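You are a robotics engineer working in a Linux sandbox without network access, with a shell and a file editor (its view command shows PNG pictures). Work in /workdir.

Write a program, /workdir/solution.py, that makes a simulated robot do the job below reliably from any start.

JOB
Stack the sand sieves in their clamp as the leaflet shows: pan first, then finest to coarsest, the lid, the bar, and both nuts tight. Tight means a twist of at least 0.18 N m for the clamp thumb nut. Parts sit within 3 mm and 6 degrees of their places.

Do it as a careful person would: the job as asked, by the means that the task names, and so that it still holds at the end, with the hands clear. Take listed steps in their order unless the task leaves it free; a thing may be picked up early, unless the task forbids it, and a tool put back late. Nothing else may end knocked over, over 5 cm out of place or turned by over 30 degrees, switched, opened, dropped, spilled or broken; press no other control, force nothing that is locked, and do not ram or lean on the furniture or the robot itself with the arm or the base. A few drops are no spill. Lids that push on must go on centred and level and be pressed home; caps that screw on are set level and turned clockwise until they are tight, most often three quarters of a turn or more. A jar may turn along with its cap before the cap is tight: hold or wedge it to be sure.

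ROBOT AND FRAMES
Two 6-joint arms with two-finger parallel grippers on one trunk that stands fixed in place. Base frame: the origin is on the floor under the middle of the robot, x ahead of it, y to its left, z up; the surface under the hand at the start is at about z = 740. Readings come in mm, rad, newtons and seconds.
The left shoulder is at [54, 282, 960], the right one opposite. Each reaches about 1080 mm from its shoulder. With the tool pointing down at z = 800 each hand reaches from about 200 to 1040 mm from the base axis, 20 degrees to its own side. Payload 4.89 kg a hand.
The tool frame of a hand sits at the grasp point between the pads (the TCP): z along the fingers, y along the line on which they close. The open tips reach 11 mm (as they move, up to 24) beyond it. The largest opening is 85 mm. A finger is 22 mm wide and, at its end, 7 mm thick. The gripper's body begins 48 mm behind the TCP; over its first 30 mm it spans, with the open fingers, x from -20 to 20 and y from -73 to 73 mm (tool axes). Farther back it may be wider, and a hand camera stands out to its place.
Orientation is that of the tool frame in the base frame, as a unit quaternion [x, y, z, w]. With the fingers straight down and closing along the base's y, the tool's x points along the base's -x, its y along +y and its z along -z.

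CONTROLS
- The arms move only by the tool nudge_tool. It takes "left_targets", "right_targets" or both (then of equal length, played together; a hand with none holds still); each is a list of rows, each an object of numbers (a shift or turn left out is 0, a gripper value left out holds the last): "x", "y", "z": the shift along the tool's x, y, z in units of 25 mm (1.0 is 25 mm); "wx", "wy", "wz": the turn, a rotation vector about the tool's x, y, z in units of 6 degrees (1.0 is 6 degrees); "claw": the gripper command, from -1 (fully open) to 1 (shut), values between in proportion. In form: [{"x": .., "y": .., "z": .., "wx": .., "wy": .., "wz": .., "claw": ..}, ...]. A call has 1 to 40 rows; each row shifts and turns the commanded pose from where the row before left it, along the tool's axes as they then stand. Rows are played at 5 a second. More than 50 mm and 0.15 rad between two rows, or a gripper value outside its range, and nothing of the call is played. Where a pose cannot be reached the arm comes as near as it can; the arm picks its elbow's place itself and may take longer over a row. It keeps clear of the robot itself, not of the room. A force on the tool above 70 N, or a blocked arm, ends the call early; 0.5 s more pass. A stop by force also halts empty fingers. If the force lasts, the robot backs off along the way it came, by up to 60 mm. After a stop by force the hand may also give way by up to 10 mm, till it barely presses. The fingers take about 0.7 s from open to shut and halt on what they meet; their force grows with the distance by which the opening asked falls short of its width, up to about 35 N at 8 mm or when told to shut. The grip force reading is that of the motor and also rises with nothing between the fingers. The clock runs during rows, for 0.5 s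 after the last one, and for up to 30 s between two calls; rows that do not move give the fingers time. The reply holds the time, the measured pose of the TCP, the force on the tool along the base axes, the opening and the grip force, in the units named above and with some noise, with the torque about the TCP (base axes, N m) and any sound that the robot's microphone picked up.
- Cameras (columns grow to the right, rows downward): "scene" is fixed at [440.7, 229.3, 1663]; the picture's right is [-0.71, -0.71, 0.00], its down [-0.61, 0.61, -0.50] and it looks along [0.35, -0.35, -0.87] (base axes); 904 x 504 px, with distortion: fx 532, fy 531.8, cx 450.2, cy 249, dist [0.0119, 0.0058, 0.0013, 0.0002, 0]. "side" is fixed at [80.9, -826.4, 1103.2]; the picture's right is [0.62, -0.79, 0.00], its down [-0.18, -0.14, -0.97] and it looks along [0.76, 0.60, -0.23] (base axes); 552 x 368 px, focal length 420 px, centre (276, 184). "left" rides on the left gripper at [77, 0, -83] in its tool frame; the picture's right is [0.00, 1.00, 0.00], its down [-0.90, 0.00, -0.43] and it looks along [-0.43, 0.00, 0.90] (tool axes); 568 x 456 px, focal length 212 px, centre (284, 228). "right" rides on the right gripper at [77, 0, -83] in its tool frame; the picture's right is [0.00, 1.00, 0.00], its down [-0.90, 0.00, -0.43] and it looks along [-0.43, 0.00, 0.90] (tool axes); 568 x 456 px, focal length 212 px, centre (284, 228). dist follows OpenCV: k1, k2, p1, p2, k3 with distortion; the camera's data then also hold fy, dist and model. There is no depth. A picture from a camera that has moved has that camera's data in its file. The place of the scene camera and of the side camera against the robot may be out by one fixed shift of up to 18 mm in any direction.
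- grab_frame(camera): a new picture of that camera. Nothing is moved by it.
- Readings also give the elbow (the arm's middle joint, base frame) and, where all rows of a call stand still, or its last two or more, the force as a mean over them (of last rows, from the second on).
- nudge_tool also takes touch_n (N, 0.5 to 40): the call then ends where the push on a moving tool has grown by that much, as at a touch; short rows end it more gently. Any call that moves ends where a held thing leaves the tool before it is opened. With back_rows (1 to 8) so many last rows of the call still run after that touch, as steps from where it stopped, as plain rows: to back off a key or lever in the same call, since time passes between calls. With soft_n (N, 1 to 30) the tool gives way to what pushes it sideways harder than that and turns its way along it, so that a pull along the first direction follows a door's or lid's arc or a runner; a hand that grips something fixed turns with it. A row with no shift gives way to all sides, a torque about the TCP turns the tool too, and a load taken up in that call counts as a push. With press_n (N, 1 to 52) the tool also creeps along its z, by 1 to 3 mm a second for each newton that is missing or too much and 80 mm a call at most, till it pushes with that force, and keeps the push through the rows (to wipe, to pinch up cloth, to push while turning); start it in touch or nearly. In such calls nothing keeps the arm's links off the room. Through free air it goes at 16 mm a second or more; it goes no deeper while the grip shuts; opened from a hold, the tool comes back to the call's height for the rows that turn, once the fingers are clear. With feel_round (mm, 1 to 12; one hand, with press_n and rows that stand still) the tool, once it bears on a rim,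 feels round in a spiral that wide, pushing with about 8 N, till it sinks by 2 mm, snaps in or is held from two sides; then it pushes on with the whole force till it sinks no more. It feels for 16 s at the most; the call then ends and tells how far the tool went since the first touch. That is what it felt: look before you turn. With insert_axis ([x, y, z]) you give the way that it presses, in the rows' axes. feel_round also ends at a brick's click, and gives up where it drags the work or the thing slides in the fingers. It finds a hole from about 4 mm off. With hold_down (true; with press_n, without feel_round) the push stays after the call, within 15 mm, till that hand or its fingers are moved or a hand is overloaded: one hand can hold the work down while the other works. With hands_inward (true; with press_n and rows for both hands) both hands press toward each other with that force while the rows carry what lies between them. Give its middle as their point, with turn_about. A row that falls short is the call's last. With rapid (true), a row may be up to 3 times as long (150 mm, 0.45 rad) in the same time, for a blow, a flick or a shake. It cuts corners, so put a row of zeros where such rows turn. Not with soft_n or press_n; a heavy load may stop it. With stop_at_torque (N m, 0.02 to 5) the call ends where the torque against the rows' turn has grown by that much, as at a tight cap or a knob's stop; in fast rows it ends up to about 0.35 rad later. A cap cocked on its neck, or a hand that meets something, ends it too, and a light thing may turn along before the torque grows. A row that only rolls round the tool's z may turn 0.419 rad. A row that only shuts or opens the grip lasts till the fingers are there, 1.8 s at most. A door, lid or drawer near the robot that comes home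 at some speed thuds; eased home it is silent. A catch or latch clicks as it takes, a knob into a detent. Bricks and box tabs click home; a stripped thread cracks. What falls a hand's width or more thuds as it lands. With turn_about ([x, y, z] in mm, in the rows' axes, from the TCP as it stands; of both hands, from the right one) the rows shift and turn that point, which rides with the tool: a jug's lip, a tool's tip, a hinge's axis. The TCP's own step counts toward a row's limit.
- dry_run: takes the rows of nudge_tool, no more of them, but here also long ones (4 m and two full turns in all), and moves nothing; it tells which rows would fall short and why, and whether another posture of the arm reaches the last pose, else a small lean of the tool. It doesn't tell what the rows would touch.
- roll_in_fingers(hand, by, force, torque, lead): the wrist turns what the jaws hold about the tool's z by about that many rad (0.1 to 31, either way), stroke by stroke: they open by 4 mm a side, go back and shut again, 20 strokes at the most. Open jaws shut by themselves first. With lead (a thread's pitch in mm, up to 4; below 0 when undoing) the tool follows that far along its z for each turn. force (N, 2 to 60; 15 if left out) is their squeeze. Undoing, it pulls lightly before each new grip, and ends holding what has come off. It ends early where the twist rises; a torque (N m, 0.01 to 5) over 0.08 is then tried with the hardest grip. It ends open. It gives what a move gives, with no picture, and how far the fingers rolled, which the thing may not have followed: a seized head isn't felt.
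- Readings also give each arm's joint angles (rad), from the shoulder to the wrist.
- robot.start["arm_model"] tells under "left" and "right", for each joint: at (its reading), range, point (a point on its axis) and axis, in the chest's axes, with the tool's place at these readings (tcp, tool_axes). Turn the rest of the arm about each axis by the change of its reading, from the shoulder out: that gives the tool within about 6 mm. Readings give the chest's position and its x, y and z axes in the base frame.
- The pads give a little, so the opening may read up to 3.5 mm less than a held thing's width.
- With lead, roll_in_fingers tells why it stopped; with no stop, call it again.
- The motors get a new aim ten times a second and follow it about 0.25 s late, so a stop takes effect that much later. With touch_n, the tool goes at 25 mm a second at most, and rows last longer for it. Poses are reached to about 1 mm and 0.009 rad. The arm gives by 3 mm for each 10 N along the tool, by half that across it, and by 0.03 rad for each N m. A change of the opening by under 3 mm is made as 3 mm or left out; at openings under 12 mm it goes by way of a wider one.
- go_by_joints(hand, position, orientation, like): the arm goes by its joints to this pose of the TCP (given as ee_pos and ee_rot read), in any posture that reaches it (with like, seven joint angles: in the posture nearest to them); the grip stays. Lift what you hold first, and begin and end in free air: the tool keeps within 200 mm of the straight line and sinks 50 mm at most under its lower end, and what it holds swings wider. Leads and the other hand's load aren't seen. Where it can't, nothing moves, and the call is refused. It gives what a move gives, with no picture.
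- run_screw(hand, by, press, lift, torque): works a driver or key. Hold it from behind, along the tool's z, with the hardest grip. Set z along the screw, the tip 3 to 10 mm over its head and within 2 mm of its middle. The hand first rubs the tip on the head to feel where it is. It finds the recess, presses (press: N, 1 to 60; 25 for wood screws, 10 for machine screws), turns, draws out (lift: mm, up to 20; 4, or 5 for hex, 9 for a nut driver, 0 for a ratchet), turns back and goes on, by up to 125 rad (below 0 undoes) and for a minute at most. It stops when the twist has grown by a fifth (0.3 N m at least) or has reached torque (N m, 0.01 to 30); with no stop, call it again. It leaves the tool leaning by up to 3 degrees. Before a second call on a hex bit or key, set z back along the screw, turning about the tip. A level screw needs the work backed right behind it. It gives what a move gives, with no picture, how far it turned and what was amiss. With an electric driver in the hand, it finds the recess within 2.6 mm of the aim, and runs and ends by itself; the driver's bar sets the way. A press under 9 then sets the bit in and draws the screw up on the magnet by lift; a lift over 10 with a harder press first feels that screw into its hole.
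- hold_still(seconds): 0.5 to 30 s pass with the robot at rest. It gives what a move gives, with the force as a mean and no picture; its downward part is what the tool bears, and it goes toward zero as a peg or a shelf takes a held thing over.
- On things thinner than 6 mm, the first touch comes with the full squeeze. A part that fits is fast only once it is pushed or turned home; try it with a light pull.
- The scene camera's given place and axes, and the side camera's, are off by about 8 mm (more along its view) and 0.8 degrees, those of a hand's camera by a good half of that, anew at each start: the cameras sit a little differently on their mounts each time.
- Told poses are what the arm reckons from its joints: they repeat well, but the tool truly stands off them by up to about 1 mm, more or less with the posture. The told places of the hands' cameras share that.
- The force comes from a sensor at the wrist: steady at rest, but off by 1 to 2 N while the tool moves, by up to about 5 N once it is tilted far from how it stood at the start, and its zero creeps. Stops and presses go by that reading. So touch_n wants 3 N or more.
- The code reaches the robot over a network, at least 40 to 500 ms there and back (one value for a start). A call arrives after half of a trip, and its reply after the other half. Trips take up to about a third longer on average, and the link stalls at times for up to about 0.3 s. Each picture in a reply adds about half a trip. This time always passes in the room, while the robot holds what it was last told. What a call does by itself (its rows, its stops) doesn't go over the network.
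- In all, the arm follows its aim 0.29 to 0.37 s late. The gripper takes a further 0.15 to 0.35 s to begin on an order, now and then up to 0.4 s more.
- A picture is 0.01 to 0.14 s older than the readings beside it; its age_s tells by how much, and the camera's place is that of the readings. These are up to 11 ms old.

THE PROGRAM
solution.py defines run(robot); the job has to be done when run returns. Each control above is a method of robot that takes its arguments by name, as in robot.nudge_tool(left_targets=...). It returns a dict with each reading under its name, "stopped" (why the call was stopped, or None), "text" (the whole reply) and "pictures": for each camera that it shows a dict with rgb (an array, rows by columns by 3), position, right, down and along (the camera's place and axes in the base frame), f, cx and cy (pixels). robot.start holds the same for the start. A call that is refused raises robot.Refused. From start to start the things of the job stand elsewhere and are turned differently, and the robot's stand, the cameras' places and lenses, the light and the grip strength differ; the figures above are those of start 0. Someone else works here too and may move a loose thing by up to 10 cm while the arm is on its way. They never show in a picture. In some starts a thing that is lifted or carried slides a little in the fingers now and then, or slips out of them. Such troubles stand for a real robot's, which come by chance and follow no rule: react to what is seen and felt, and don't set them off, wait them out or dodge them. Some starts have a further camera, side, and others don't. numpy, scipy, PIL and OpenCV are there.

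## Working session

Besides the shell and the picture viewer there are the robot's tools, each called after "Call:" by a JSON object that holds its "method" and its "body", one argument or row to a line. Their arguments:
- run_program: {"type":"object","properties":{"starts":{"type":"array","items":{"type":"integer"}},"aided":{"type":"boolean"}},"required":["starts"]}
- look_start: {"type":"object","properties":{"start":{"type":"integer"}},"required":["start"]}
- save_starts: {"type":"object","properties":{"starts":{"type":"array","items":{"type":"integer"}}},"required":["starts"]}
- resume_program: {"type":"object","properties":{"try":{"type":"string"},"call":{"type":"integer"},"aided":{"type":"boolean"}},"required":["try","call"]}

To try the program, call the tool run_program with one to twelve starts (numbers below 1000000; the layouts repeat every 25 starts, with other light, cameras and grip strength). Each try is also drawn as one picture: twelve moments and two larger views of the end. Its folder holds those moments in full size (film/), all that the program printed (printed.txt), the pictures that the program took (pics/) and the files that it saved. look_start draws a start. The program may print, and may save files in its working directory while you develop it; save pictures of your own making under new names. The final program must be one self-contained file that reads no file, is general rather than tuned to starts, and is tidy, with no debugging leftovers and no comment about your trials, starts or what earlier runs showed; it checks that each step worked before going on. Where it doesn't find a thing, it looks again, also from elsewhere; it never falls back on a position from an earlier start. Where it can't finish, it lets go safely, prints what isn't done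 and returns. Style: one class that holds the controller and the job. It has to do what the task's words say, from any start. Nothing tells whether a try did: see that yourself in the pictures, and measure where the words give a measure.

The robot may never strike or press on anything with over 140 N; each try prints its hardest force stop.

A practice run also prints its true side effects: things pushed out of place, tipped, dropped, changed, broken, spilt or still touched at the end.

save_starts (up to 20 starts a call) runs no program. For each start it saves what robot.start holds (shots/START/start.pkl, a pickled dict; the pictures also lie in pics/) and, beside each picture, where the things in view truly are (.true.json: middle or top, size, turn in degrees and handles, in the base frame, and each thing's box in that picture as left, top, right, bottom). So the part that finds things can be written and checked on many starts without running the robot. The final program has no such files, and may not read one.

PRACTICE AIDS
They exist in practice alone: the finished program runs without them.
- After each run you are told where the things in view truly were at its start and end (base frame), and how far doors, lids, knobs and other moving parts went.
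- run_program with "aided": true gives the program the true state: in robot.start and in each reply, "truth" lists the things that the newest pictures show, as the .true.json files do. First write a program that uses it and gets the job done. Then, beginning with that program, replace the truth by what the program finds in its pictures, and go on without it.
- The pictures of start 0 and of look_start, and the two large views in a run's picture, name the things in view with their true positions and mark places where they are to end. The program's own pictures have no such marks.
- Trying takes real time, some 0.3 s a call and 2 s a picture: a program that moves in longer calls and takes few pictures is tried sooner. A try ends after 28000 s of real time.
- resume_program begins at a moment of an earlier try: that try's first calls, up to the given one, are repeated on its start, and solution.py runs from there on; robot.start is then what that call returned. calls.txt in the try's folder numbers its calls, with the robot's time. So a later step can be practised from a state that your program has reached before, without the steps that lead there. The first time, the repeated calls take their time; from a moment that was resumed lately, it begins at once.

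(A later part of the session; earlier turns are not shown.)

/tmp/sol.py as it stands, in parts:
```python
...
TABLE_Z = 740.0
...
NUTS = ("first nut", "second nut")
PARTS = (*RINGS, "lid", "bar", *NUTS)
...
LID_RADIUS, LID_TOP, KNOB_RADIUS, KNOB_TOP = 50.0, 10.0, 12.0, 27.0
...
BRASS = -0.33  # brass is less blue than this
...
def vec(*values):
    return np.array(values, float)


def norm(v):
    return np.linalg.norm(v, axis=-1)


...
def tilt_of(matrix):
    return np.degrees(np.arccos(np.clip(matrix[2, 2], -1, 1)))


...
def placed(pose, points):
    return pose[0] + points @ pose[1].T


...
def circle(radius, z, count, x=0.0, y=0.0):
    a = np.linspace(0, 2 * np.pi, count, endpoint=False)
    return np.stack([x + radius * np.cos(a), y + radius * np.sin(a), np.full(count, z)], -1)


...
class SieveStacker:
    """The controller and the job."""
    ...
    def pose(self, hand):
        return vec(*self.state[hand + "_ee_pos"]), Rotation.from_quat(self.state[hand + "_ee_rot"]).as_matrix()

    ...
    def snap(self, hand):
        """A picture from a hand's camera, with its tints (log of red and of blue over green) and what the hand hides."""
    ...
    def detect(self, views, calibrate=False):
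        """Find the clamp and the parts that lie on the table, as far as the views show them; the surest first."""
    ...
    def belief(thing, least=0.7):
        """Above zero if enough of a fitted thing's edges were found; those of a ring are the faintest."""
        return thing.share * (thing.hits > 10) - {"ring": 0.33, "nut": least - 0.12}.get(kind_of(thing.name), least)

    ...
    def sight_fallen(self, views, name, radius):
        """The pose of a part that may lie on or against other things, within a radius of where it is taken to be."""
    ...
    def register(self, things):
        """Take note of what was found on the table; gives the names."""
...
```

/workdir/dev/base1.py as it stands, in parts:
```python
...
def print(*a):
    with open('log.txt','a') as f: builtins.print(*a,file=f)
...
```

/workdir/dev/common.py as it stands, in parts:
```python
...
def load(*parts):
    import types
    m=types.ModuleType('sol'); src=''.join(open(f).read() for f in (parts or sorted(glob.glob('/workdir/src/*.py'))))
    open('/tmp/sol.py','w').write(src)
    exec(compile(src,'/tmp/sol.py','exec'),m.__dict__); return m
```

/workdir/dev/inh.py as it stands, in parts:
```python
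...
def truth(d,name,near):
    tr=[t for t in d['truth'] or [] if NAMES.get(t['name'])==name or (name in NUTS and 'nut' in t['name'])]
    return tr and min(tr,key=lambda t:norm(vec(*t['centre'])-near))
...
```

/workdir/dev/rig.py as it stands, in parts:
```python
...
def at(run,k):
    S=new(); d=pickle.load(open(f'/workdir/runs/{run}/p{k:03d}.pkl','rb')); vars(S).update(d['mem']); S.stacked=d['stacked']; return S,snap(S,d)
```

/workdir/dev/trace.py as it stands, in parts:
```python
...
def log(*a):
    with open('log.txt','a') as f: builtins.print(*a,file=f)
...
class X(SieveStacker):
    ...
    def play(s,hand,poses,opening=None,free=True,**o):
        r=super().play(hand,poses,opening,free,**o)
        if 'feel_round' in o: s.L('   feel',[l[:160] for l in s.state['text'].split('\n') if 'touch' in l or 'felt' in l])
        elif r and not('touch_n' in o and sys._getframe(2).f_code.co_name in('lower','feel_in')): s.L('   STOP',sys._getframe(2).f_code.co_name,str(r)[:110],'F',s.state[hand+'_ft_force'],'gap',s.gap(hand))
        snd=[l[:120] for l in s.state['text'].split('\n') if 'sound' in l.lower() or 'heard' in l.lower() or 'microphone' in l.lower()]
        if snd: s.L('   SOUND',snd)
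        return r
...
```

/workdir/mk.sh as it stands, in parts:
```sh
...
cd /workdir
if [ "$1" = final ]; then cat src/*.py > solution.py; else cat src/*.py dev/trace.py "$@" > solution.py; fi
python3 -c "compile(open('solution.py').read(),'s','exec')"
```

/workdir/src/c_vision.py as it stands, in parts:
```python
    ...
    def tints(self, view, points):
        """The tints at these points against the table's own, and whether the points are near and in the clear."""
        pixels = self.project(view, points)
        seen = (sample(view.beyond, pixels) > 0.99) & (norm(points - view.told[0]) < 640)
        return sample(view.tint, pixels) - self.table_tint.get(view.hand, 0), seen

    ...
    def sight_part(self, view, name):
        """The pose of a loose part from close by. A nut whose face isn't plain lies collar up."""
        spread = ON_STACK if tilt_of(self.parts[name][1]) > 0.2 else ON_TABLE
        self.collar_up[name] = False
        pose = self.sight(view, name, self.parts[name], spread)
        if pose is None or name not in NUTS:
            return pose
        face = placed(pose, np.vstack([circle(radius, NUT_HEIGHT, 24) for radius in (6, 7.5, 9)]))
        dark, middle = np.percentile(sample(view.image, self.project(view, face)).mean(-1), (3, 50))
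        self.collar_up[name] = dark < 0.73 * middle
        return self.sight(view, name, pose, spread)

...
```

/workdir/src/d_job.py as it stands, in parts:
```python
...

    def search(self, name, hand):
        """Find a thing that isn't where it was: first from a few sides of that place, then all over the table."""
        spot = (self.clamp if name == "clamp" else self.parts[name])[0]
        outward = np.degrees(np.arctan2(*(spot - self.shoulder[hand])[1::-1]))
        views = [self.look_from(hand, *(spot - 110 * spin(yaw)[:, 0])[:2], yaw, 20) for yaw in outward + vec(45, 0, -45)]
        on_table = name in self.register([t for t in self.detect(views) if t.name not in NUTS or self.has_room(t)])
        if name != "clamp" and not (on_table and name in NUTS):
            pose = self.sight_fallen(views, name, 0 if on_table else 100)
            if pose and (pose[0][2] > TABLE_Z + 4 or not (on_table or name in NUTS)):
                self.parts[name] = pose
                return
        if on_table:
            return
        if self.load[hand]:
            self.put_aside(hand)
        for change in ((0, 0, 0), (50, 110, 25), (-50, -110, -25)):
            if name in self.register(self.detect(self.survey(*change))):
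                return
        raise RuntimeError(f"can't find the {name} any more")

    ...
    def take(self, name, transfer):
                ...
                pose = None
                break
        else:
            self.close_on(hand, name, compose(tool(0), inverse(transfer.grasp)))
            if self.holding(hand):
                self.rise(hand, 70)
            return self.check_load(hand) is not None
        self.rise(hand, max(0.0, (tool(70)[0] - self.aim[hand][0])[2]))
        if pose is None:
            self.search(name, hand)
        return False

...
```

```bash
cd /workdir/dev; cat > t.py <<'E'
from inh import *
import itertools
for run in [r for r in sorted(os.listdir('../runs')) if r[:3]=='033']:
    L=open(f'../runs/{run}/log.txt').read().split('\n'); name=None; seen=set()
    for l in L:
        if 'SEARCH' in l: name=next(n for n in PARTS if 'SEARCH '+n in l)
        if ' found ' in l and name not in NUTS:
            k=int(l.split(']')[0].split('p')[-1]); S,v=at(run,k-2); vs=[snap(S,pickle.load(open(f'../runs/{run}/p{j:03d}.pkl','rb'))) for j in (k-2,k-1,k)]
            t=truth(v.d,name,S.parts[name][0]); key=(name,tuple(np.round(vec(*t['centre'])/8)))
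            if key in seen: continue
            seen.add(key); th=S.detect(vs); on=name in S.register(th)
            if not on: continue
            last=[]; S.belief=lambda th,*a:(last.append(th),SieveStacker.belief(th,*a))[1]
            p=S.sight_fallen(vs,name,0); x=last[-1]
            print(run[-3:],k,name,'true z%d t%d'%(t['centre'][2]-t['size'][2]/2-740,t['tilt']),'flat %.2f'%[q.share for q in th if q.name==name][0],p is not None,'%.2f z%.1f t%.1f'%(x.share,x.pose[0][2]-740,tilt_of(x.pose[1])))
E
python3 t.py
```

```text
150 17 pan true z0 t0 flat 0.59 True 0.60 z0.4 t1.1
151 17 pan true z0 t0 flat 0.58 True 0.59 z0.8 t0.7
151 30 blue true z0 t0 flat 0.75 True 0.76 z0.5 t2.4
151 43 green true z0 t0 flat 0.92 True 0.92 z0.5 t0.7
151 56 yellow true z0 t0 flat 0.79 True 0.79 z0.7 t0.6
151 69 red true z0 t0 flat 0.89 True 0.90 z0.8 t0.5
151 82 lid true z0 t0 flat 0.98 True 0.99 z-0.9 t0.7
152 30 blue true z0 t0 flat 0.69 True 0.71 z-1.2 t2.1
152 42 green true z0 t0 flat 0.65 True 0.75 z0.1 t2.4
152 61 yellow true z0 t0 flat 0.42 True 0.63 z-2.2 t10.8
152 87 lid true z0 t0 flat 0.99 True 0.99 z-2.0 t0.9
153 30 blue true z0 t0 flat 0.75 True 0.76 z-0.1 t0.8
153 55 yellow true z0 t0 flat 0.73 True 0.78 z-2.6 t7.9
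153 83 red true z0 t0 flat 0.87 True 0.88 z0.1 t1.2
154 29 blue true z0 t0 flat 0.58 True 0.60 z-0.7 t1.9
155 17 pan true z0 t0 flat 0.56 True 0.57 z-0.3 t1.5
155 30 blue true z0 t0 flat 0.65 True 0.66 z-0.1 t0.8
155 43 green true z0 t0 flat 0.90 True 0.93 z-0.3 t2.0
155 57 yellow true z5 t7 flat 0.47 True 0.73 z0.4 t5.9
```

```bash
cd /workdir && python3 - <<'E'
p='src/d_job.py'; s=open(p).read()
s=s.replace('''    def search(self, name, hand):
        """Find a thing that isn't where it was: first from a few sides of that place, then all over the table."""
''','''    def search(self, name, hand, missed=False):
        """Find a thing that isn't where it was: first from a few sides of that place, then all over the table.

        A part that was missed from close by, and yet seems to be there from afar, isn't lying flat.
        """
''')
s=s.replace('''        if name != "clamp" and not (on_table and name in NUTS):
            pose = self.sight_fallen(views, name, 0 if on_table else 100)
            if pose and (pose[0][2] > TABLE_Z + 4 or not (on_table or name in NUTS)):
''','''        if name != "clamp" and not (on_table and name in NUTS):
            flat = on_table and not (missed and norm(self.parts[name][0] - spot) < 12)
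            pose = self.sight_fallen(views, name, 0 if on_table else 100)
            if pose and (pose[0][2] > TABLE_Z + 4 or not (flat or name in NUTS)):
''')
s=s.replace('''        if pose is None:
            self.search(name, hand)
        return False''','''        if pose is None:
            self.search(name, hand, missed=True)
        return False''')
open(p,'w').write(s)
p='src/c_vision.py'; s=open(p).read()
s=s.replace('''        if pose is None or name not in NUTS:
            return pose
''','''        if pose and name == "lid" and np.median(self.tints(view, placed(pose, circle(6, KNOB_TOP, 12)))[0][:, 1]) < BRASS:
            return None  # no knob to take it by
        if pose is None or name not in NUTS:
            return pose
''')
open(p,'w').write(s)
p='dev/trace.py'; s=open(p).read()
s=s.replace("not('touch_n' in o and sys._getframe(2).f_code.co_name in('lower','feel_in'))","not('touch_n' in o and o['touch_n']<4.5)")
open(p,'w').write(s)
E
./mk.sh
```

```text
(no output)
```

Call:
{"method": "run_program", "body": {
  "starts": [200,201,202,203,204,205,206,208,209,210,211,212],
  "aided": true
}}

```text
start 200: the program crashed; ended at 417 s after 227 calls; force stops 0; side effects: none; picture: runs/034_start200/film.png
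truly, at the start (base frame, mm): sieve clamp middle [865.0, -200.0, 841.0], turned -90.0 degrees; catch pan middle [722.0, -262.0, 757.0], turned 5.0 degrees; blue sieve middle [883.0, -27.0, 757.0], turned 89.0 degrees; green sieve middle [898.0, -658.0, 757.0], turned 59.0 degrees; yellow sieve middle [757.0, 136.0, 757.0], turned -60.0 degrees; red sieve middle [985.0, -386.0, 757.0], turned 164.0 degrees; sieve lid middle [719.0, -80.0, 753.0], turned 82.0 degrees; clamp bar middle [977.0, -62.0, 757.0], turned 85.0 degrees; clamp thumb nut middle [915.0, 125.0, 747.0], turned -102.0 degrees; clamp thumb nut middle [884.0, -390.0, 747.0], turned 132.0 degrees
truly, at the end (base frame, mm): 
Traceback (most recent call last):
  File "solution.py", line 1422, in run
    try: s.work()
         ~~~~~~^^
  File "solution.py", line 1312, in work
    self.assemble()
    ~~~~~~~~~~~~~^^
  File "solution.py", line 1295, in assemble
    self.install(name)
    ~~~~~~~~~~~~^^^^^^
  File "solution.py", line 1411, in install
    def install(s,name): s.dump(name); return super().install(name)
                                              ~~~~~~~~~~~~~~~^^^^^^
  File "solution.py", line 1167, in install
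    if not self.take(name, transfer):
           ~~~~~~~~~^^^^^^^^^^^^^^^^
  File "solution.py", line 912, in take
    self.search(name, hand, missed=True)
    ~~~~~~~~~~~^^^^^^^^^^^^^^^^^^^^^^^^^
TypeError: X.search() got an unexpected keyword argument 'missed'

start 201: the program ran to its end; ended at 1062 s after 490 calls; force stops 0; side effects: none; picture: runs/034_start201/film.png
truly, at the start (base frame, mm): sieve clamp middle [863.0, -125.0, 841.0], turned 23.0 degrees; catch pan middle [662.0, -342.0, 757.0], turned -72.0 degrees; blue sieve middle [836.0, 312.0, 757.0], turned -176.0 degrees; green sieve middle [753.0, -526.0, 757.0], turned -38.0 degrees; yellow sieve middle [659.0, 103.0, 757.0], turned -45.0 degrees; red sieve middle [925.0, -328.0, 757.0], turned 124.0 degrees; sieve lid middle [916.0, 167.0, 753.0], turned 14.0 degrees; clamp bar middle [808.0, 85.0, 757.0], turned -95.0 degrees; clamp thumb nut middle [623.0, 244.0, 747.0], turned 79.0 degrees; clamp thumb nut middle [763.0, -273.0, 747.0], turned 58.0 degrees
truly, at the end (base frame, mm): sieve clamp middle [863.0, -125.0, 841.0], turned 23.0 degrees; catch pan middle [862.0, -125.0, 769.0], turned -62.0 degrees; blue sieve middle [862.0, -125.0, 796.0], turned 162.0 degrees; green sieve middle [862.0, -125.0, 823.0], turned -12.0 degrees; yellow sieve middle [862.0, -125.0, 850.0], turned -45.0 degrees; red sieve middle [862.0, -126.0, 877.0], turned 124.0 degrees; sieve lid middle [862.0, -125.0, 900.0], turned 30.0 degrees; clamp bar middle [862.0, -125.0, 914.0], turned -157.0 degrees; clamp thumb nut middle [794.0, -153.0, 938.0], turned -24.0 degrees; clamp thumb nut middle [931.0, -96.0, 938.0], turned 39.0 degrees
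The sieves are stacked, and both nuts held against a twist of 0.22 N m.

start 202: the program crashed; ended at 251 s after 161 calls; force stops 0; side effects: none; picture: runs/034_start202/film.png
truly, at the start (base frame, mm): sieve clamp middle [855.0, -223.0, 841.0], turned 0.0 degrees; catch pan middle [758.0, -610.0, 757.0], turned -46.0 degrees; blue sieve middle [913.0, 197.0, 757.0], turned -162.0 degrees; green sieve middle [785.0, -406.0, 757.0], turned -178.0 degrees; yellow sieve middle [908.0, -16.0, 757.0], turned 88.0 degrees; red sieve middle [966.0, -666.0, 757.0], turned -166.0 degrees; sieve lid middle [756.0, -5.0, 753.0], turned 124.0 degrees; clamp bar middle [672.0, -364.0, 757.0], turned 97.0 degrees; clamp thumb nut middle [801.0, 233.0, 747.0], turned 3.0 degrees; clamp thumb nut middle [890.0, -522.0, 747.0], turned -17.0 degrees
truly, at the end (base frame, mm): sieve clamp middle [855.0, -223.0, 841.0], turned 0.0 degrees; catch pan middle [856.0, -224.0, 769.0], turned -18.0 degrees; blue sieve middle [856.0, -224.0, 796.0], turned 155.0 degrees; green sieve middle [857.0, -223.0, 823.0], turned -164.0 degrees; yellow sieve middle [856.0, -224.0, 850.0], turned 150.0 degrees; red sieve middle [917.0, -591.0, 757.0], turned -163.0 degrees; sieve lid middle [756.0, -5.0, 753.0], turned 124.0 degrees; clamp bar middle [672.0, -364.0, 757.0], turned 97.0 degrees; clamp thumb nut middle [801.0, 233.0, 747.0], turned 3.0 degrees; clamp thumb nut middle [890.0, -522.0, 747.0], turned -17.0 degrees
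Traceback (most recent call last):
  File "solution.py", line 1422, in run
    try: s.work()
         ~~~~~~^^
  File "solution.py", line 1312, in work
    self.assemble()
    ~~~~~~~~~~~~~^^
  File "solution.py", line 1295, in assemble
    self.install(name)
    ~~~~~~~~~~~~^^^^^^
  File "solution.py", line 1411, in install
    def install(s,name): s.dump(name); return super().install(name)
                                              ~~~~~~~~~~~~~~~^^^^^^
  File "solution.py", line 1167, in install
    if not self.take(name, transfer):
           ~~~~~~~~~^^^^^^^^^^^^^^^^
  File "solution.py", line 912, in take
    self.search(name, hand, missed=True)
    ~~~~~~~~~~~^^^^^^^^^^^^^^^^^^^^^^^^^
TypeError: X.search() got an unexpected keyword argument 'missed'

start 203: the program crashed; ended at 302 s after 198 calls; force stops 0; side effects: none; picture: runs/034_start203/film.png
truly, at the start (base frame, mm): sieve clamp middle [765.0, -236.0, 841.0], turned -98.0 degrees; catch pan middle [692.0, -456.0, 757.0], turned -74.0 degrees; blue sieve middle [832.0, -29.0, 757.0], turned -63.0 degrees; green sieve middle [717.0, -627.0, 757.0], turned 14.0 degrees; yellow sieve middle [694.0, 244.0, 757.0], turned -85.0 degrees; red sieve middle [872.0, -564.0, 757.0], turned -135.0 degrees; sieve lid middle [678.0, 52.0, 753.0], turned -77.0 degrees; clamp bar middle [637.0, -185.0, 757.0], turned 101.0 degrees; clamp thumb nut middle [819.0, 100.0, 747.0], turned -1.0 degrees; clamp thumb nut middle [921.0, -398.0, 747.0], turned 60.0 degrees
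truly, at the end (base frame, mm): sieve clamp middle [765.0, -236.0, 841.0], turned -98.0 degrees; catch pan middle [764.0, -236.0, 769.0], turned 21.0 degrees; blue sieve middle [764.0, -236.0, 796.0], turned -56.0 degrees; green sieve middle [766.0, -235.0, 823.0], turned 125.0 degrees; yellow sieve middle [767.0, -235.0, 850.0], turned -6.0 degrees; red sieve middle [825.0, -610.0, 757.0], turned -134.0 degrees; sieve lid middle [678.0, 52.0, 753.0], turned -77.0 degrees; clamp bar middle [637.0, -185.0, 757.0], turned 101.0 degrees; clamp thumb nut middle [819.0, 100.0, 747.0], turned -1.0 degrees; clamp thumb nut middle [921.0, -398.0, 747.0], turned 60.0 degrees; sieve leaflet middle [1108.0, -328.0, 873.0], turned -88.0 degrees
Traceback (most recent call last):
  File "solution.py", line 1422, in run
    try: s.work()
         ~~~~~~^^
  File "solution.py", line 1312, in work
    self.assemble()
    ~~~~~~~~~~~~~^^
  File "solution.py", line 1295, in assemble
    self.install(name)
    ~~~~~~~~~~~~^^^^^^
  File "solution.py", line 1411, in install
    def install(s,name): s.dump(name); return super().install(name)
                                              ~~~~~~~~~~~~~~~^^^^^^
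  File "solution.py", line 1167, in install
    if not self.take(name, transfer):
           ~~~~~~~~~^^^^^^^^^^^^^^^^
  File "solution.py", line 912, in take
    self.search(name, hand, missed=True)
    ~~~~~~~~~~~^^^^^^^^^^^^^^^^^^^^^^^^^
TypeError: X.search() got an unexpected keyword argument 'missed'

start 204: the program ran to its end; ended at 356 s after 215 calls; force stops 0; side effects: none; picture: runs/034_start204/film.png
truly, at the start (base frame, mm): sieve clamp middle [884.0, -267.0, 841.0], turned 102.0 degrees; catch pan middle [692.0, -505.0, 757.0], turned 91.0 degrees; blue sieve middle [819.0, -14.0, 757.0], turned -165.0 degrees; green sieve middle [743.0, -680.0, 757.0], turned -92.0 degrees; yellow sieve middle [731.0, 192.0, 757.0], turned -36.0 degrees; red sieve middle [901.0, -465.0, 757.0], turned 118.0 degrees; sieve lid middle [663.0, -85.0, 753.0], turned 160.0 degrees; clamp bar middle [693.0, -284.0, 757.0], turned -70.0 degrees; clamp thumb nut middle [885.0, 110.0, 747.0], turned -129.0 degrees; clamp thumb nut middle [963.0, -585.0, 747.0], turned 157.0 degrees
truly, at the end (base frame, mm): sieve clamp middle [884.0, -267.0, 841.0], turned 102.0 degrees; catch pan middle [884.0, -267.0, 769.0], turned -155.0 degrees; blue sieve middle [883.0, -267.0, 796.0], turned -77.0 degrees; green sieve middle [883.0, -267.0, 823.0], turned 38.0 degrees; yellow sieve middle [883.0, -267.0, 850.0], turned -107.0 degrees; red sieve middle [883.0, -267.0, 877.0], turned 102.0 degrees; sieve lid middle [882.0, -266.0, 900.0], turned 125.0 degrees; clamp bar middle [688.0, -311.0, 752.0], turned -42.0 degrees; clamp thumb nut middle [885.0, 110.0, 747.0], turned -129.0 degrees; clamp thumb nut middle [963.0, -585.0, 747.0], turned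 157.0 degrees
Not done: no hand can bring the bar to its place. Not in place: bar, first nut, second nut. The nuts are not known to be tight.

start 205: the program ran to its end; ended at 981 s after 486 calls; force stops 0; side effects: none; picture: runs/034_start205/film.png
truly, at the start (base frame, mm): sieve clamp middle [856.0, -112.0, 841.0], turned 80.0 degrees; catch pan middle [782.0, -339.0, 757.0], turned -104.0 degrees; blue sieve middle [709.0, 246.0, 757.0], turned 137.0 degrees; green sieve middle [784.0, -593.0, 757.0], turned 102.0 degrees; yellow sieve middle [934.0, 248.0, 757.0], turned -48.0 degrees; red sieve middle [975.0, -337.0, 757.0], turned -16.0 degrees; sieve lid middle [751.0, 86.0, 753.0], turned -69.0 degrees; clamp bar middle [665.0, -137.0, 757.0], turned 104.0 degrees; clamp thumb nut middle [623.0, 4.0, 747.0], turned 146.0 degrees; clamp thumb nut middle [674.0, -358.0, 747.0], turned -85.0 degrees
truly, at the end (base frame, mm): sieve clamp middle [856.0, -112.0, 841.0], turned 79.0 degrees; catch pan middle [856.0, -112.0, 769.0], turned -24.0 degrees; blue sieve middle [856.0, -112.0, 796.0], turned 147.0 degrees; green sieve middle [856.0, -112.0, 823.0], turned -163.0 degrees; yellow sieve middle [856.0, -112.0, 850.0], turned -107.0 degrees; red sieve middle [855.0, -111.0, 877.0], turned -36.0 degrees; sieve lid middle [855.0, -111.0, 900.0], turned -149.0 degrees; clamp bar middle [856.0, -113.0, 914.0], turned -100.0 degrees; clamp thumb nut middle [870.0, -39.0, 938.0], turned 76.0 degrees; clamp thumb nut middle [843.0, -185.0, 938.0], turned -173.0 degrees
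The sieves are stacked, and both nuts held against a twist of 0.22 N m.

start 206: the program crashed; ended at 351 s after 224 calls; force stops 0; side effects: none; picture: runs/034_start206/film.png
truly, at the start (base frame, mm): sieve clamp middle [888.0, -162.0, 841.0], turned 131.0 degrees; catch pan middle [744.0, -403.0, 757.0], turned 81.0 degrees; blue sieve middle [898.0, 67.0, 757.0], turned -56.0 degrees; green sieve middle [736.0, -585.0, 757.0], turned 112.0 degrees; yellow sieve middle [713.0, 95.0, 757.0], turned 99.0 degrees; red sieve middle [911.0, -368.0, 757.0], turned -145.0 degrees; sieve lid middle [1063.0, 210.0, 753.0], turned 31.0 degrees; clamp bar middle [696.0, -181.0, 757.0], turned -110.0 degrees; clamp thumb nut middle [769.0, -7.0, 747.0], turned 169.0 degrees; clamp thumb nut middle [842.0, -553.0, 747.0], turned 31.0 degrees
truly, at the end (base frame, mm): sieve clamp middle [888.0, -162.0, 841.0], turned 131.0 degrees; catch pan middle [889.0, -162.0, 769.0], turned 45.0 degrees; blue sieve middle [889.0, -162.0, 796.0], turned -90.0 degrees; green sieve middle [889.0, -163.0, 823.0], turned 91.0 degrees; yellow sieve middle [889.0, -164.0, 850.0], turned 19.0 degrees; red sieve middle [889.0, -164.0, 877.0], turned -151.0 degrees; sieve lid middle [889.0, -165.0, 900.0], turned 1.0 degrees; clamp bar middle [711.0, -266.0, 757.0], turned -113.0 degrees; clamp thumb nut middle [769.0, -7.0, 747.0], turned 169.0 degrees; clamp thumb nut middle [842.0, -553.0, 747.0], turned 31.0 degrees
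Traceback (most recent call last):
  File "solution.py", line 1422, in run
    try: s.work()
         ~~~~~~^^
  File "solution.py", line 1312, in work
    self.assemble()
    ~~~~~~~~~~~~~^^
  File "solution.py", line 1295, in assemble
    self.install(name)
    ~~~~~~~~~~~~^^^^^^
  File "solution.py", line 1411, in install
    def install(s,name): s.dump(name); return super().install(name)
                                              ~~~~~~~~~~~~~~~^^^^^^
  File "solution.py", line 1167, in install
    if not self.take(name, transfer):
           ~~~~~~~~~^^^^^^^^^^^^^^^^
  File "solution.py", line 912, in take
    self.search(name, hand, missed=True)
    ~~~~~~~~~~~^^^^^^^^^^^^^^^^^^^^^^^^^
TypeError: X.search() got an unexpected keyword argument 'missed'

start 208: the program ran to its end; ended at 953 s after 458 calls; force stops 0; side effects: none; picture: runs/034_start208/film.png
truly, at the start (base frame, mm): sieve clamp middle [834.0, -194.0, 841.0], turned -83.0 degrees; catch pan middle [677.0, -392.0, 757.0], turned 90.0 degrees; blue sieve middle [867.0, 157.0, 757.0], turned 101.0 degrees; green sieve middle [705.0, -597.0, 757.0], turned -91.0 degrees; yellow sieve middle [708.0, 211.0, 757.0], turned 44.0 degrees; red sieve middle [882.0, -439.0, 757.0], turned -100.0 degrees; sieve lid middle [680.0, 61.0, 753.0], turned 86.0 degrees; clamp bar middle [717.0, -166.0, 757.0], turned 94.0 degrees; clamp thumb nut middle [802.0, 7.0, 747.0], turned 145.0 degrees; clamp thumb nut middle [828.0, -344.0, 747.0], turned 8.0 degrees
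truly, at the end (base frame, mm): sieve clamp middle [834.0, -193.0, 841.0], turned -83.0 degrees; catch pan middle [834.0, -193.0, 769.0], turned 24.0 degrees; blue sieve middle [834.0, -193.0, 796.0], turned 103.0 degrees; green sieve middle [834.0, -193.0, 823.0], turned -143.0 degrees; yellow sieve middle [834.0, -194.0, 850.0], turned -52.0 degrees; red sieve middle [834.0, -194.0, 877.0], turned -36.0 degrees; sieve lid middle [833.0, -194.0, 900.0], turned 26.0 degrees; clamp bar middle [834.0, -194.0, 914.0], turned -83.0 degrees; clamp thumb nut middle [842.0, -267.0, 938.0], turned 33.0 degrees; clamp thumb nut middle [825.0, -120.0, 938.0], turned 14.0 degrees
The sieves are stacked, and both nuts held against a twist of 0.22 N m.

start 209: the program crashed; ended at 138 s after 61 calls; force stops 0; side effects: none; picture: runs/034_start209/film.png
truly, at the start (base frame, mm): sieve clamp middle [889.0, -195.0, 841.0], turned -106.0 degrees; catch pan middle [728.0, -489.0, 757.0], turned -30.0 degrees; blue sieve middle [891.0, 55.0, 757.0], turned -69.0 degrees; green sieve middle [912.0, -597.0, 757.0], turned 86.0 degrees; yellow sieve middle [655.0, 149.0, 757.0], turned 8.0 degrees; red sieve middle [902.0, -404.0, 757.0], turned 32.0 degrees; sieve lid middle [654.0, -1.0, 753.0], turned -94.0 degrees; clamp bar middle [696.0, -171.0, 757.0], turned 143.0 degrees; clamp thumb nut middle [758.0, 74.0, 747.0], turned 65.0 degrees; clamp thumb nut middle [709.0, -322.0, 747.0], turned 91.0 degrees
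truly, at the end (base frame, mm): sieve clamp middle [889.0, -195.0, 841.0], turned -106.0 degrees; catch pan middle [889.0, -196.0, 769.0], turned 55.0 degrees; blue sieve middle [839.0, 80.0, 757.0], turned -69.0 degrees; green sieve middle [912.0, -597.0, 757.0], turned 86.0 degrees; yellow sieve middle [655.0, 149.0, 757.0], turned 8.0 degrees; red sieve middle [902.0, -404.0, 757.0], turned 32.0 degrees; sieve lid middle [654.0, -1.0, 753.0], turned -94.0 degrees; clamp bar middle [696.0, -171.0, 757.0], turned 143.0 degrees; clamp thumb nut middle [758.0, 74.0, 747.0], turned 65.0 degrees; clamp thumb nut middle [709.0, -322.0, 747.0], turned 91.0 degrees; sieve leaflet middle [1132.0, -256.0, 873.0], turned -87.0 degrees
Traceback (most recent call last):
  File "solution.py", line 1422, in run
    try: s.work()
         ~~~~~~^^
  File "solution.py", line 1312, in work
    self.assemble()
    ~~~~~~~~~~~~~^^
  File "solution.py", line 1295, in assemble
    self.install(name)
    ~~~~~~~~~~~~^^^^^^
  File "solution.py", line 1411, in install
    def install(s,name): s.dump(name); return super().install(name)
                                              ~~~~~~~~~~~~~~~^^^^^^
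  File "solution.py", line 1167, in install
    if not self.take(name, transfer):
           ~~~~~~~~~^^^^^^^^^^^^^^^^
  File "solution.py", line 912, in take
    self.search(name, hand, missed=True)
    ~~~~~~~~~~~^^^^^^^^^^^^^^^^^^^^^^^^^
TypeError: X.search() got an unexpected keyword argument 'missed'

start 210: the program ran to its end; ended at 1119 s after 533 calls; force stops 0; side effects: none; picture: runs/034_start210/film.png
truly, at the start (base frame, mm): sieve clamp middle [921.0, -237.0, 841.0], turned -87.0 degrees; catch pan middle [758.0, -430.0, 757.0], turned 134.0 degrees; blue sieve middle [947.0, 30.0, 757.0], turned -120.0 degrees; green sieve middle [853.0, -632.0, 757.0], turned -28.0 degrees; yellow sieve middle [751.0, 186.0, 757.0], turned -158.0 degrees; red sieve middle [965.0, -436.0, 757.0], turned -18.0 degrees; sieve lid middle [773.0, -26.0, 753.0], turned 62.0 degrees; clamp bar middle [767.0, -242.0, 757.0], turned -53.0 degrees; clamp thumb nut middle [948.0, 181.0, 747.0], turned -170.0 degrees; clamp thumb nut middle [964.0, -543.0, 747.0], turned -126.0 degrees
truly, at the end (base frame, mm): sieve clamp middle [921.0, -236.0, 841.0], turned -87.0 degrees; catch pan middle [921.0, -237.0, 769.0], turned -120.0 degrees; blue sieve middle [921.0, -237.0, 796.0], turned -112.0 degrees; green sieve middle [921.0, -236.0, 823.0], turned 78.0 degrees; yellow sieve middle [921.0, -236.0, 850.0], turned 137.0 degrees; red sieve middle [921.0, -235.0, 877.0], turned -38.0 degrees; sieve lid middle [922.0, -236.0, 900.0], turned 97.0 degrees; clamp bar middle [921.0, -236.0, 914.0], turned 93.0 degrees; clamp thumb nut middle [917.0, -162.0, 938.0], turned 111.0 degrees; clamp thumb nut middle [925.0, -310.0, 938.0], turned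 -167.0 degrees
The sieves are stacked, and both nuts held against a twist of 0.22 N m.

start 211: the program ran to its end; ended at 1110 s after 547 calls; force stops 0; side effects: none; picture: runs/034_start211/film.png
truly, at the start (base frame, mm): sieve clamp middle [841.0, -167.0, 841.0], turned -87.0 degrees; catch pan middle [688.0, -431.0, 757.0], turned 72.0 degrees; blue sieve middle [802.0, 37.0, 757.0], turned 4.0 degrees; green sieve middle [776.0, -621.0, 757.0], turned 4.0 degrees; yellow sieve middle [740.0, 265.0, 757.0], turned -80.0 degrees; red sieve middle [857.0, -435.0, 757.0], turned 48.0 degrees; sieve lid middle [674.0, 94.0, 753.0], turned 83.0 degrees; clamp bar middle [683.0, -139.0, 757.0], turned -68.0 degrees; clamp thumb nut middle [911.0, 47.0, 747.0], turned -161.0 degrees; clamp thumb nut middle [930.0, -560.0, 747.0], turned -102.0 degrees
truly, at the end (base frame, mm): sieve clamp middle [841.0, -167.0, 841.0], turned -87.0 degrees; catch pan middle [841.0, -168.0, 769.0], turned 176.0 degrees; blue sieve middle [841.0, -168.0, 796.0], turned 63.0 degrees; green sieve middle [841.0, -167.0, 823.0], turned 106.0 degrees; yellow sieve middle [841.0, -168.0, 850.0], turned -84.0 degrees; red sieve middle [842.0, -169.0, 877.0], turned 99.0 degrees; sieve lid middle [842.0, -170.0, 900.0], turned 92.0 degrees; clamp bar middle [842.0, -167.0, 914.0], turned 93.0 degrees; clamp thumb nut middle [838.0, -94.0, 938.0], turned 121.0 degrees; clamp thumb nut middle [845.0, -241.0, 938.0], turned 88.0 degrees
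The sieves are stacked, and both nuts held against a twist of 0.22 N m.

start 212: the program ran to its end; ended at 1076 s after 454 calls; force stops 0; side effects: none; picture: runs/034_start212/film.png
truly, at the start (base frame, mm): sieve clamp middle [903.0, -264.0, 841.0], turned 9.0 degrees; catch pan middle [799.0, -509.0, 757.0], turned -18.0 degrees; blue sieve middle [852.0, -59.0, 757.0], turned 141.0 degrees; green sieve middle [761.0, -747.0, 757.0], turned 90.0 degrees; yellow sieve middle [745.0, 109.0, 757.0], turned 143.0 degrees; red sieve middle [966.0, -464.0, 757.0], turned -151.0 degrees; sieve lid middle [701.0, -81.0, 753.0], turned -70.0 degrees; clamp bar middle [778.0, -416.0, 757.0], turned -2.0 degrees; clamp thumb nut middle [871.0, 116.0, 747.0], turned 105.0 degrees; clamp thumb nut middle [762.0, -609.0, 747.0], turned 82.0 degrees
truly, at the end (base frame, mm): sieve clamp middle [903.0, -264.0, 841.0], turned 9.0 degrees; catch pan middle [902.0, -264.0, 769.0], turned 0.0 degrees; blue sieve middle [902.0, -263.0, 796.0], turned 129.0 degrees; green sieve middle [903.0, -264.0, 823.0], turned 123.0 degrees; yellow sieve middle [903.0, -264.0, 850.0], turned 118.0 degrees; red sieve middle [902.0, -264.0, 877.0], turned -118.0 degrees; sieve lid middle [902.0, -264.0, 900.0], turned -85.0 degrees; clamp bar middle [902.0, -264.0, 914.0], turned 9.0 degrees; clamp thumb nut middle [976.0, -253.0, 938.0], turned -25.0 degrees; clamp thumb nut middle [830.0, -275.0, 938.0], turned 42.0 degrees
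The sieves are stacked, and both nuts held against a twist of 0.22 N m.
```

```bash
cd /workdir && ls && cat mk.sh && cat dev/trace.py && wc -l src/*.py
```

```text
dev
lg.sh
mk.sh
pics
rd.sh
res.sh
runs
rv.sh
shots
solution.py
src
src_v0
src_v1
start0
#!/bin/bash
cd /workdir
if [ "$1" = final ]; then cat src/*.py > solution.py; else cat src/*.py dev/trace.py "$@" > solution.py; fi
python3 -c "compile(open('solution.py').read(),'s','exec')"


import pickle, builtins, time, traceback
NAMES={'catch pan':'pan','blue sieve':'blue','green sieve':'green','yellow sieve':'yellow','red sieve':'red','sieve lid':'lid','clamp bar':'bar','sieve clamp':'clamp'}
def log(*a):
    with open('log.txt','a') as f: builtins.print(*a,file=f)
def r1(v,n=1): return np.round(v,n).tolist()
class X(SieveStacker):
    n=0; calls=0; truth=None
    def __init__(s,robot): super().__init__(s.wrap(robot))
    def wrap(s,robot):
        class R:
            def __getattr__(q,k):
                f=getattr(robot,k)
                if k in('start','Refused'): return f
                def g(**kw):
                    s.calls+=1; r=f(**kw)
                    if k=='grab_frame':
                        s.truth=r.get('truth'); s.last=dict(r['pictures'][kw['camera']],cam=kw['camera'])
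                    return r
                return g
        return R()
    def L(s,*a): log('[%d t%.0f p%d]'%(s.calls,s.state['t'],s.n-1),*a)
    def snap(s,hand):
        v=super().snap(hand); d=s.last
        d.update(tag=sys._getframe(1).f_code.co_name+' '+(s.load[hand].name if s.load[hand] else ''),read={k:x for k,x in s.state.items() if k.startswith(('left_','right_'))},truth=s.truth,stacked=list(s.stacked),
                 mem=dict(parts=dict(s.parts),clamp=s.clamp,mount=dict(s.mount),table_tint=dict(s.table_tint),load={h:l and Record(**vars(l)) for h,l in s.load.items()}))
        pickle.dump(d,open('p%03d.pkl'%s.n,'wb')); s.n+=1
        return v
    def play(s,hand,poses,opening=None,free=True,**o):
        r=super().play(hand,poses,opening,free,**o)
        if 'feel_round' in o: s.L('   feel',[l[:160] for l in s.state['text'].split('\n') if 'touch' in l or 'felt' in l])
        elif r and not('touch_n' in o and o['touch_n']<4.5): s.L('   STOP',sys._getframe(2).f_code.co_name,str(r)[:110],'F',s.state[hand+'_ft_force'],'gap',s.gap(hand))
        snd=[l[:120] for l in s.state['text'].split('\n') if 'sound' in l.lower() or 'heard' in l.lower() or 'microphone' in l.lower()]
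        if snd: s.L('   SOUND',snd)
        return r
    def travel(s,hand,goal,opening=None):
        r=super().travel(hand,goal,opening)
        if r=='no clear way': s.L('   NOWAY',sys._getframe(1).f_code.co_name,hand,r1(s.aim[hand][0],0),r1(goal[0],0))
        return r
    def register(s,things):
        r=super().register(things); s.L('register',' '.join('%s(%.0f,%.0f)%.2f'%(t.name[:3],*t.pose[0][:2],t.share) for t in things)); return r
    def plan(s,name,origin):
        t0=time.time(); p=super().plan(name,origin)
        s.L('PLAN',name,p and (p.hand,'lean',p.lean,round(p.pick_yaw),round(p.place_yaw),p.spot is not None and r1(p.spot[:2],0),'cost %.1f'%p.cost),'%.1fs'%(time.time()-t0)); return p
    def sight(s,view,name,pose,spread,reach=12):
        th=Record(name=name,pose=pose,spread=spread); s.fit([view],[th],(reach,4,2)); ok=s.belief(th, 0.5) > 0.05
        d=compose(inverse(pose),th.pose); who=sys._getframe(1).f_code.co_name
        tr=[t for t in s.truth or [] if NAMES.get(t['name'])==name or (name in NUTS and 'nut' in t['name'])]
        t=tr and min(tr,key=lambda t:norm(vec(*t['centre'])-pose[0]))
        if (not ok and not(name=='clamp' and th.hits==0 and 'bar' in s.stacked)) or norm(d[0])>2.5 or (who=='leave' and (abs(d[0][2])>2 or tilt_of(th.pose[1])>2 or th.share<.55)) or VERBOSE:
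            s.L('   see',who,name,'OK' if ok else 'NO','q%.2f n%d'%(th.share,th.hits),'d',r1(d[0]),r1(np.degrees(turn_vector(d[1]))),'at',r1(th.pose[0]),'tilt %.1f'%tilt_of(th.pose[1]),*(['true',t['centre'],t['tilt'],t['yaw']] if t else []))
        return th.pose if ok else None
    def true(s,name,near):
        tr=[t for t in s.truth or [] if NAMES.get(t['name'])==name or (name in NUTS and 'nut' in t['name'])]
        return tr and min(tr,key=lambda t:norm(vec(*t['centre'])-near))
    def err(s,name,pose):
        t=s.true(name,pose[0]); return ('err',r1(placed(pose,vec(0,0,t['size'][2]/2))-t['centre'],0),'tilt %.0f/%s'%(tilt_of(pose[1]),t['tilt'])) if t else ()
    def search(s,name,hand):
        s.L('SEARCH',name,sys._getframe(1).f_code.co_name,'gap',s.gap(hand)); super().search(name,hand)
        if name in s.parts: s.L('   found',r1(s.parts[name][0],0),*s.err(name,s.parts[name]))
    def check_load(s,hand):
        a=s.held_pose(hand); n=s.load[hand].name; r=super().check_load(hand)
        if r is not None:
            b=s.held_pose(hand); d=compose(inverse(a),b); e=s.err(n,b)
            if VERBOSE or norm(d[0])>3.5 or (e and norm(e[1])>3.5): s.L('   held',sys._getframe(1).f_code.co_name,n,'d',r1(d[0]),'%.0f'%tilt_of(d[1]),*e)
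        return r
    def turn_over(s,hand): s.L('TURNOVER'); super().turn_over(hand)
    def sight_part(s,view,name):
        r=super().sight_part(view,name)
        if r and name in NUTS:
            t=s.true(name,r[0]); up=s.collar_up[name]
            if up or (t and t['tilt']>5): s.L('   collar',up,'lean %.0f'%tilt_of(view.tool[1]@DOWN),*s.err(name,r))
        return r
    def put_aside(s,hand): s.L('ASIDE',sys._getframe(1).f_code.co_name); return super().put_aside(hand)
    def lower(s,hand,depth,touch=3.5):
        super().lower(hand,depth,touch); n=s.load[hand].name
        s.L('   lowered',n,r1(s.held_pose(hand)[0]-s.place_of(n)),'F',s.state[hand+'_ft_force'],'gap',s.gap(hand))
    def plan_strokes(s,nut): super().plan_strokes(nut); s.L('STROKES',nut.name,nut.hand,'lean %.0f'%tilt_of(nut.grasp[1]@DOWN),nut.first_yaw,nut.span)
    def stroke(s,nut,a,*b,**o):
        t=nut.turned; r=super().stroke(nut,a,*b,**o); F=s.force(nut.hand)
        if b: s.tests=getattr(s,'tests','')+('%.0f'%(nut.turned-t) if s.state['stopped'] else '-')+' '
        if VERBOSE or not r or (not b and (s.state['stopped'] or abs(nut.turned-t-a)>5)) or norm(F)>8: s.L('   stroke %s %.0f of %.0f -> %.0f'%(nut.name[:3],nut.turned-t,a,nut.turned),'h%.1f'%nut.gap,'F',r1(F,0),s.gap(nut.hand),str(s.state['stopped']).split(':')[-1][:22])
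        return r
    def dump(s,tag):
        d={k:v for k,v in vars(s).items() if k not in('robot','state','last','truth')}
        d['clutter']=d['clutter'].astype(np.float16); d['margin']=d['margin'].astype(np.float16)
        pickle.dump(d,open('state_%d.pkl'%s.calls,'wb'))
    def install(s,name): s.dump(name); return super().install(name)
    def run_down(s,nut): s.dump('r'); return super().run_down(nut)
    def tighten(s): s.dump('t'); s.L('TIGHTEN'); return super().tighten()
def revive(robot,path):
    s=X.__new__(X); vars(s).update(pickle.load(open(path,'rb'))); s.clutter=s.clutter.astype(np.float32); s.margin=s.margin.astype(float)
    s.collar_up=getattr(s,'collar_up',{}); s.robot=s.wrap(robot); s.state=robot.start; s.n=0; s.calls=getattr(s,'calls',0)
    return s
import sys
VERBOSE=False
def run(robot):
    s=X(robot); t0=time.time()
    try: s.work()
    except Exception: log(traceback.format_exc()); raise
    s.L('END',len(s.stacked),getattr(s,'tests',''),'%.0fs'%(time.time()-t0))
  145 src/a_head.py
  349 src/b_motion.py
  328 src/c_vision.py
  357 src/d_job.py
  143 src/e_nuts.py
 1322 total
```

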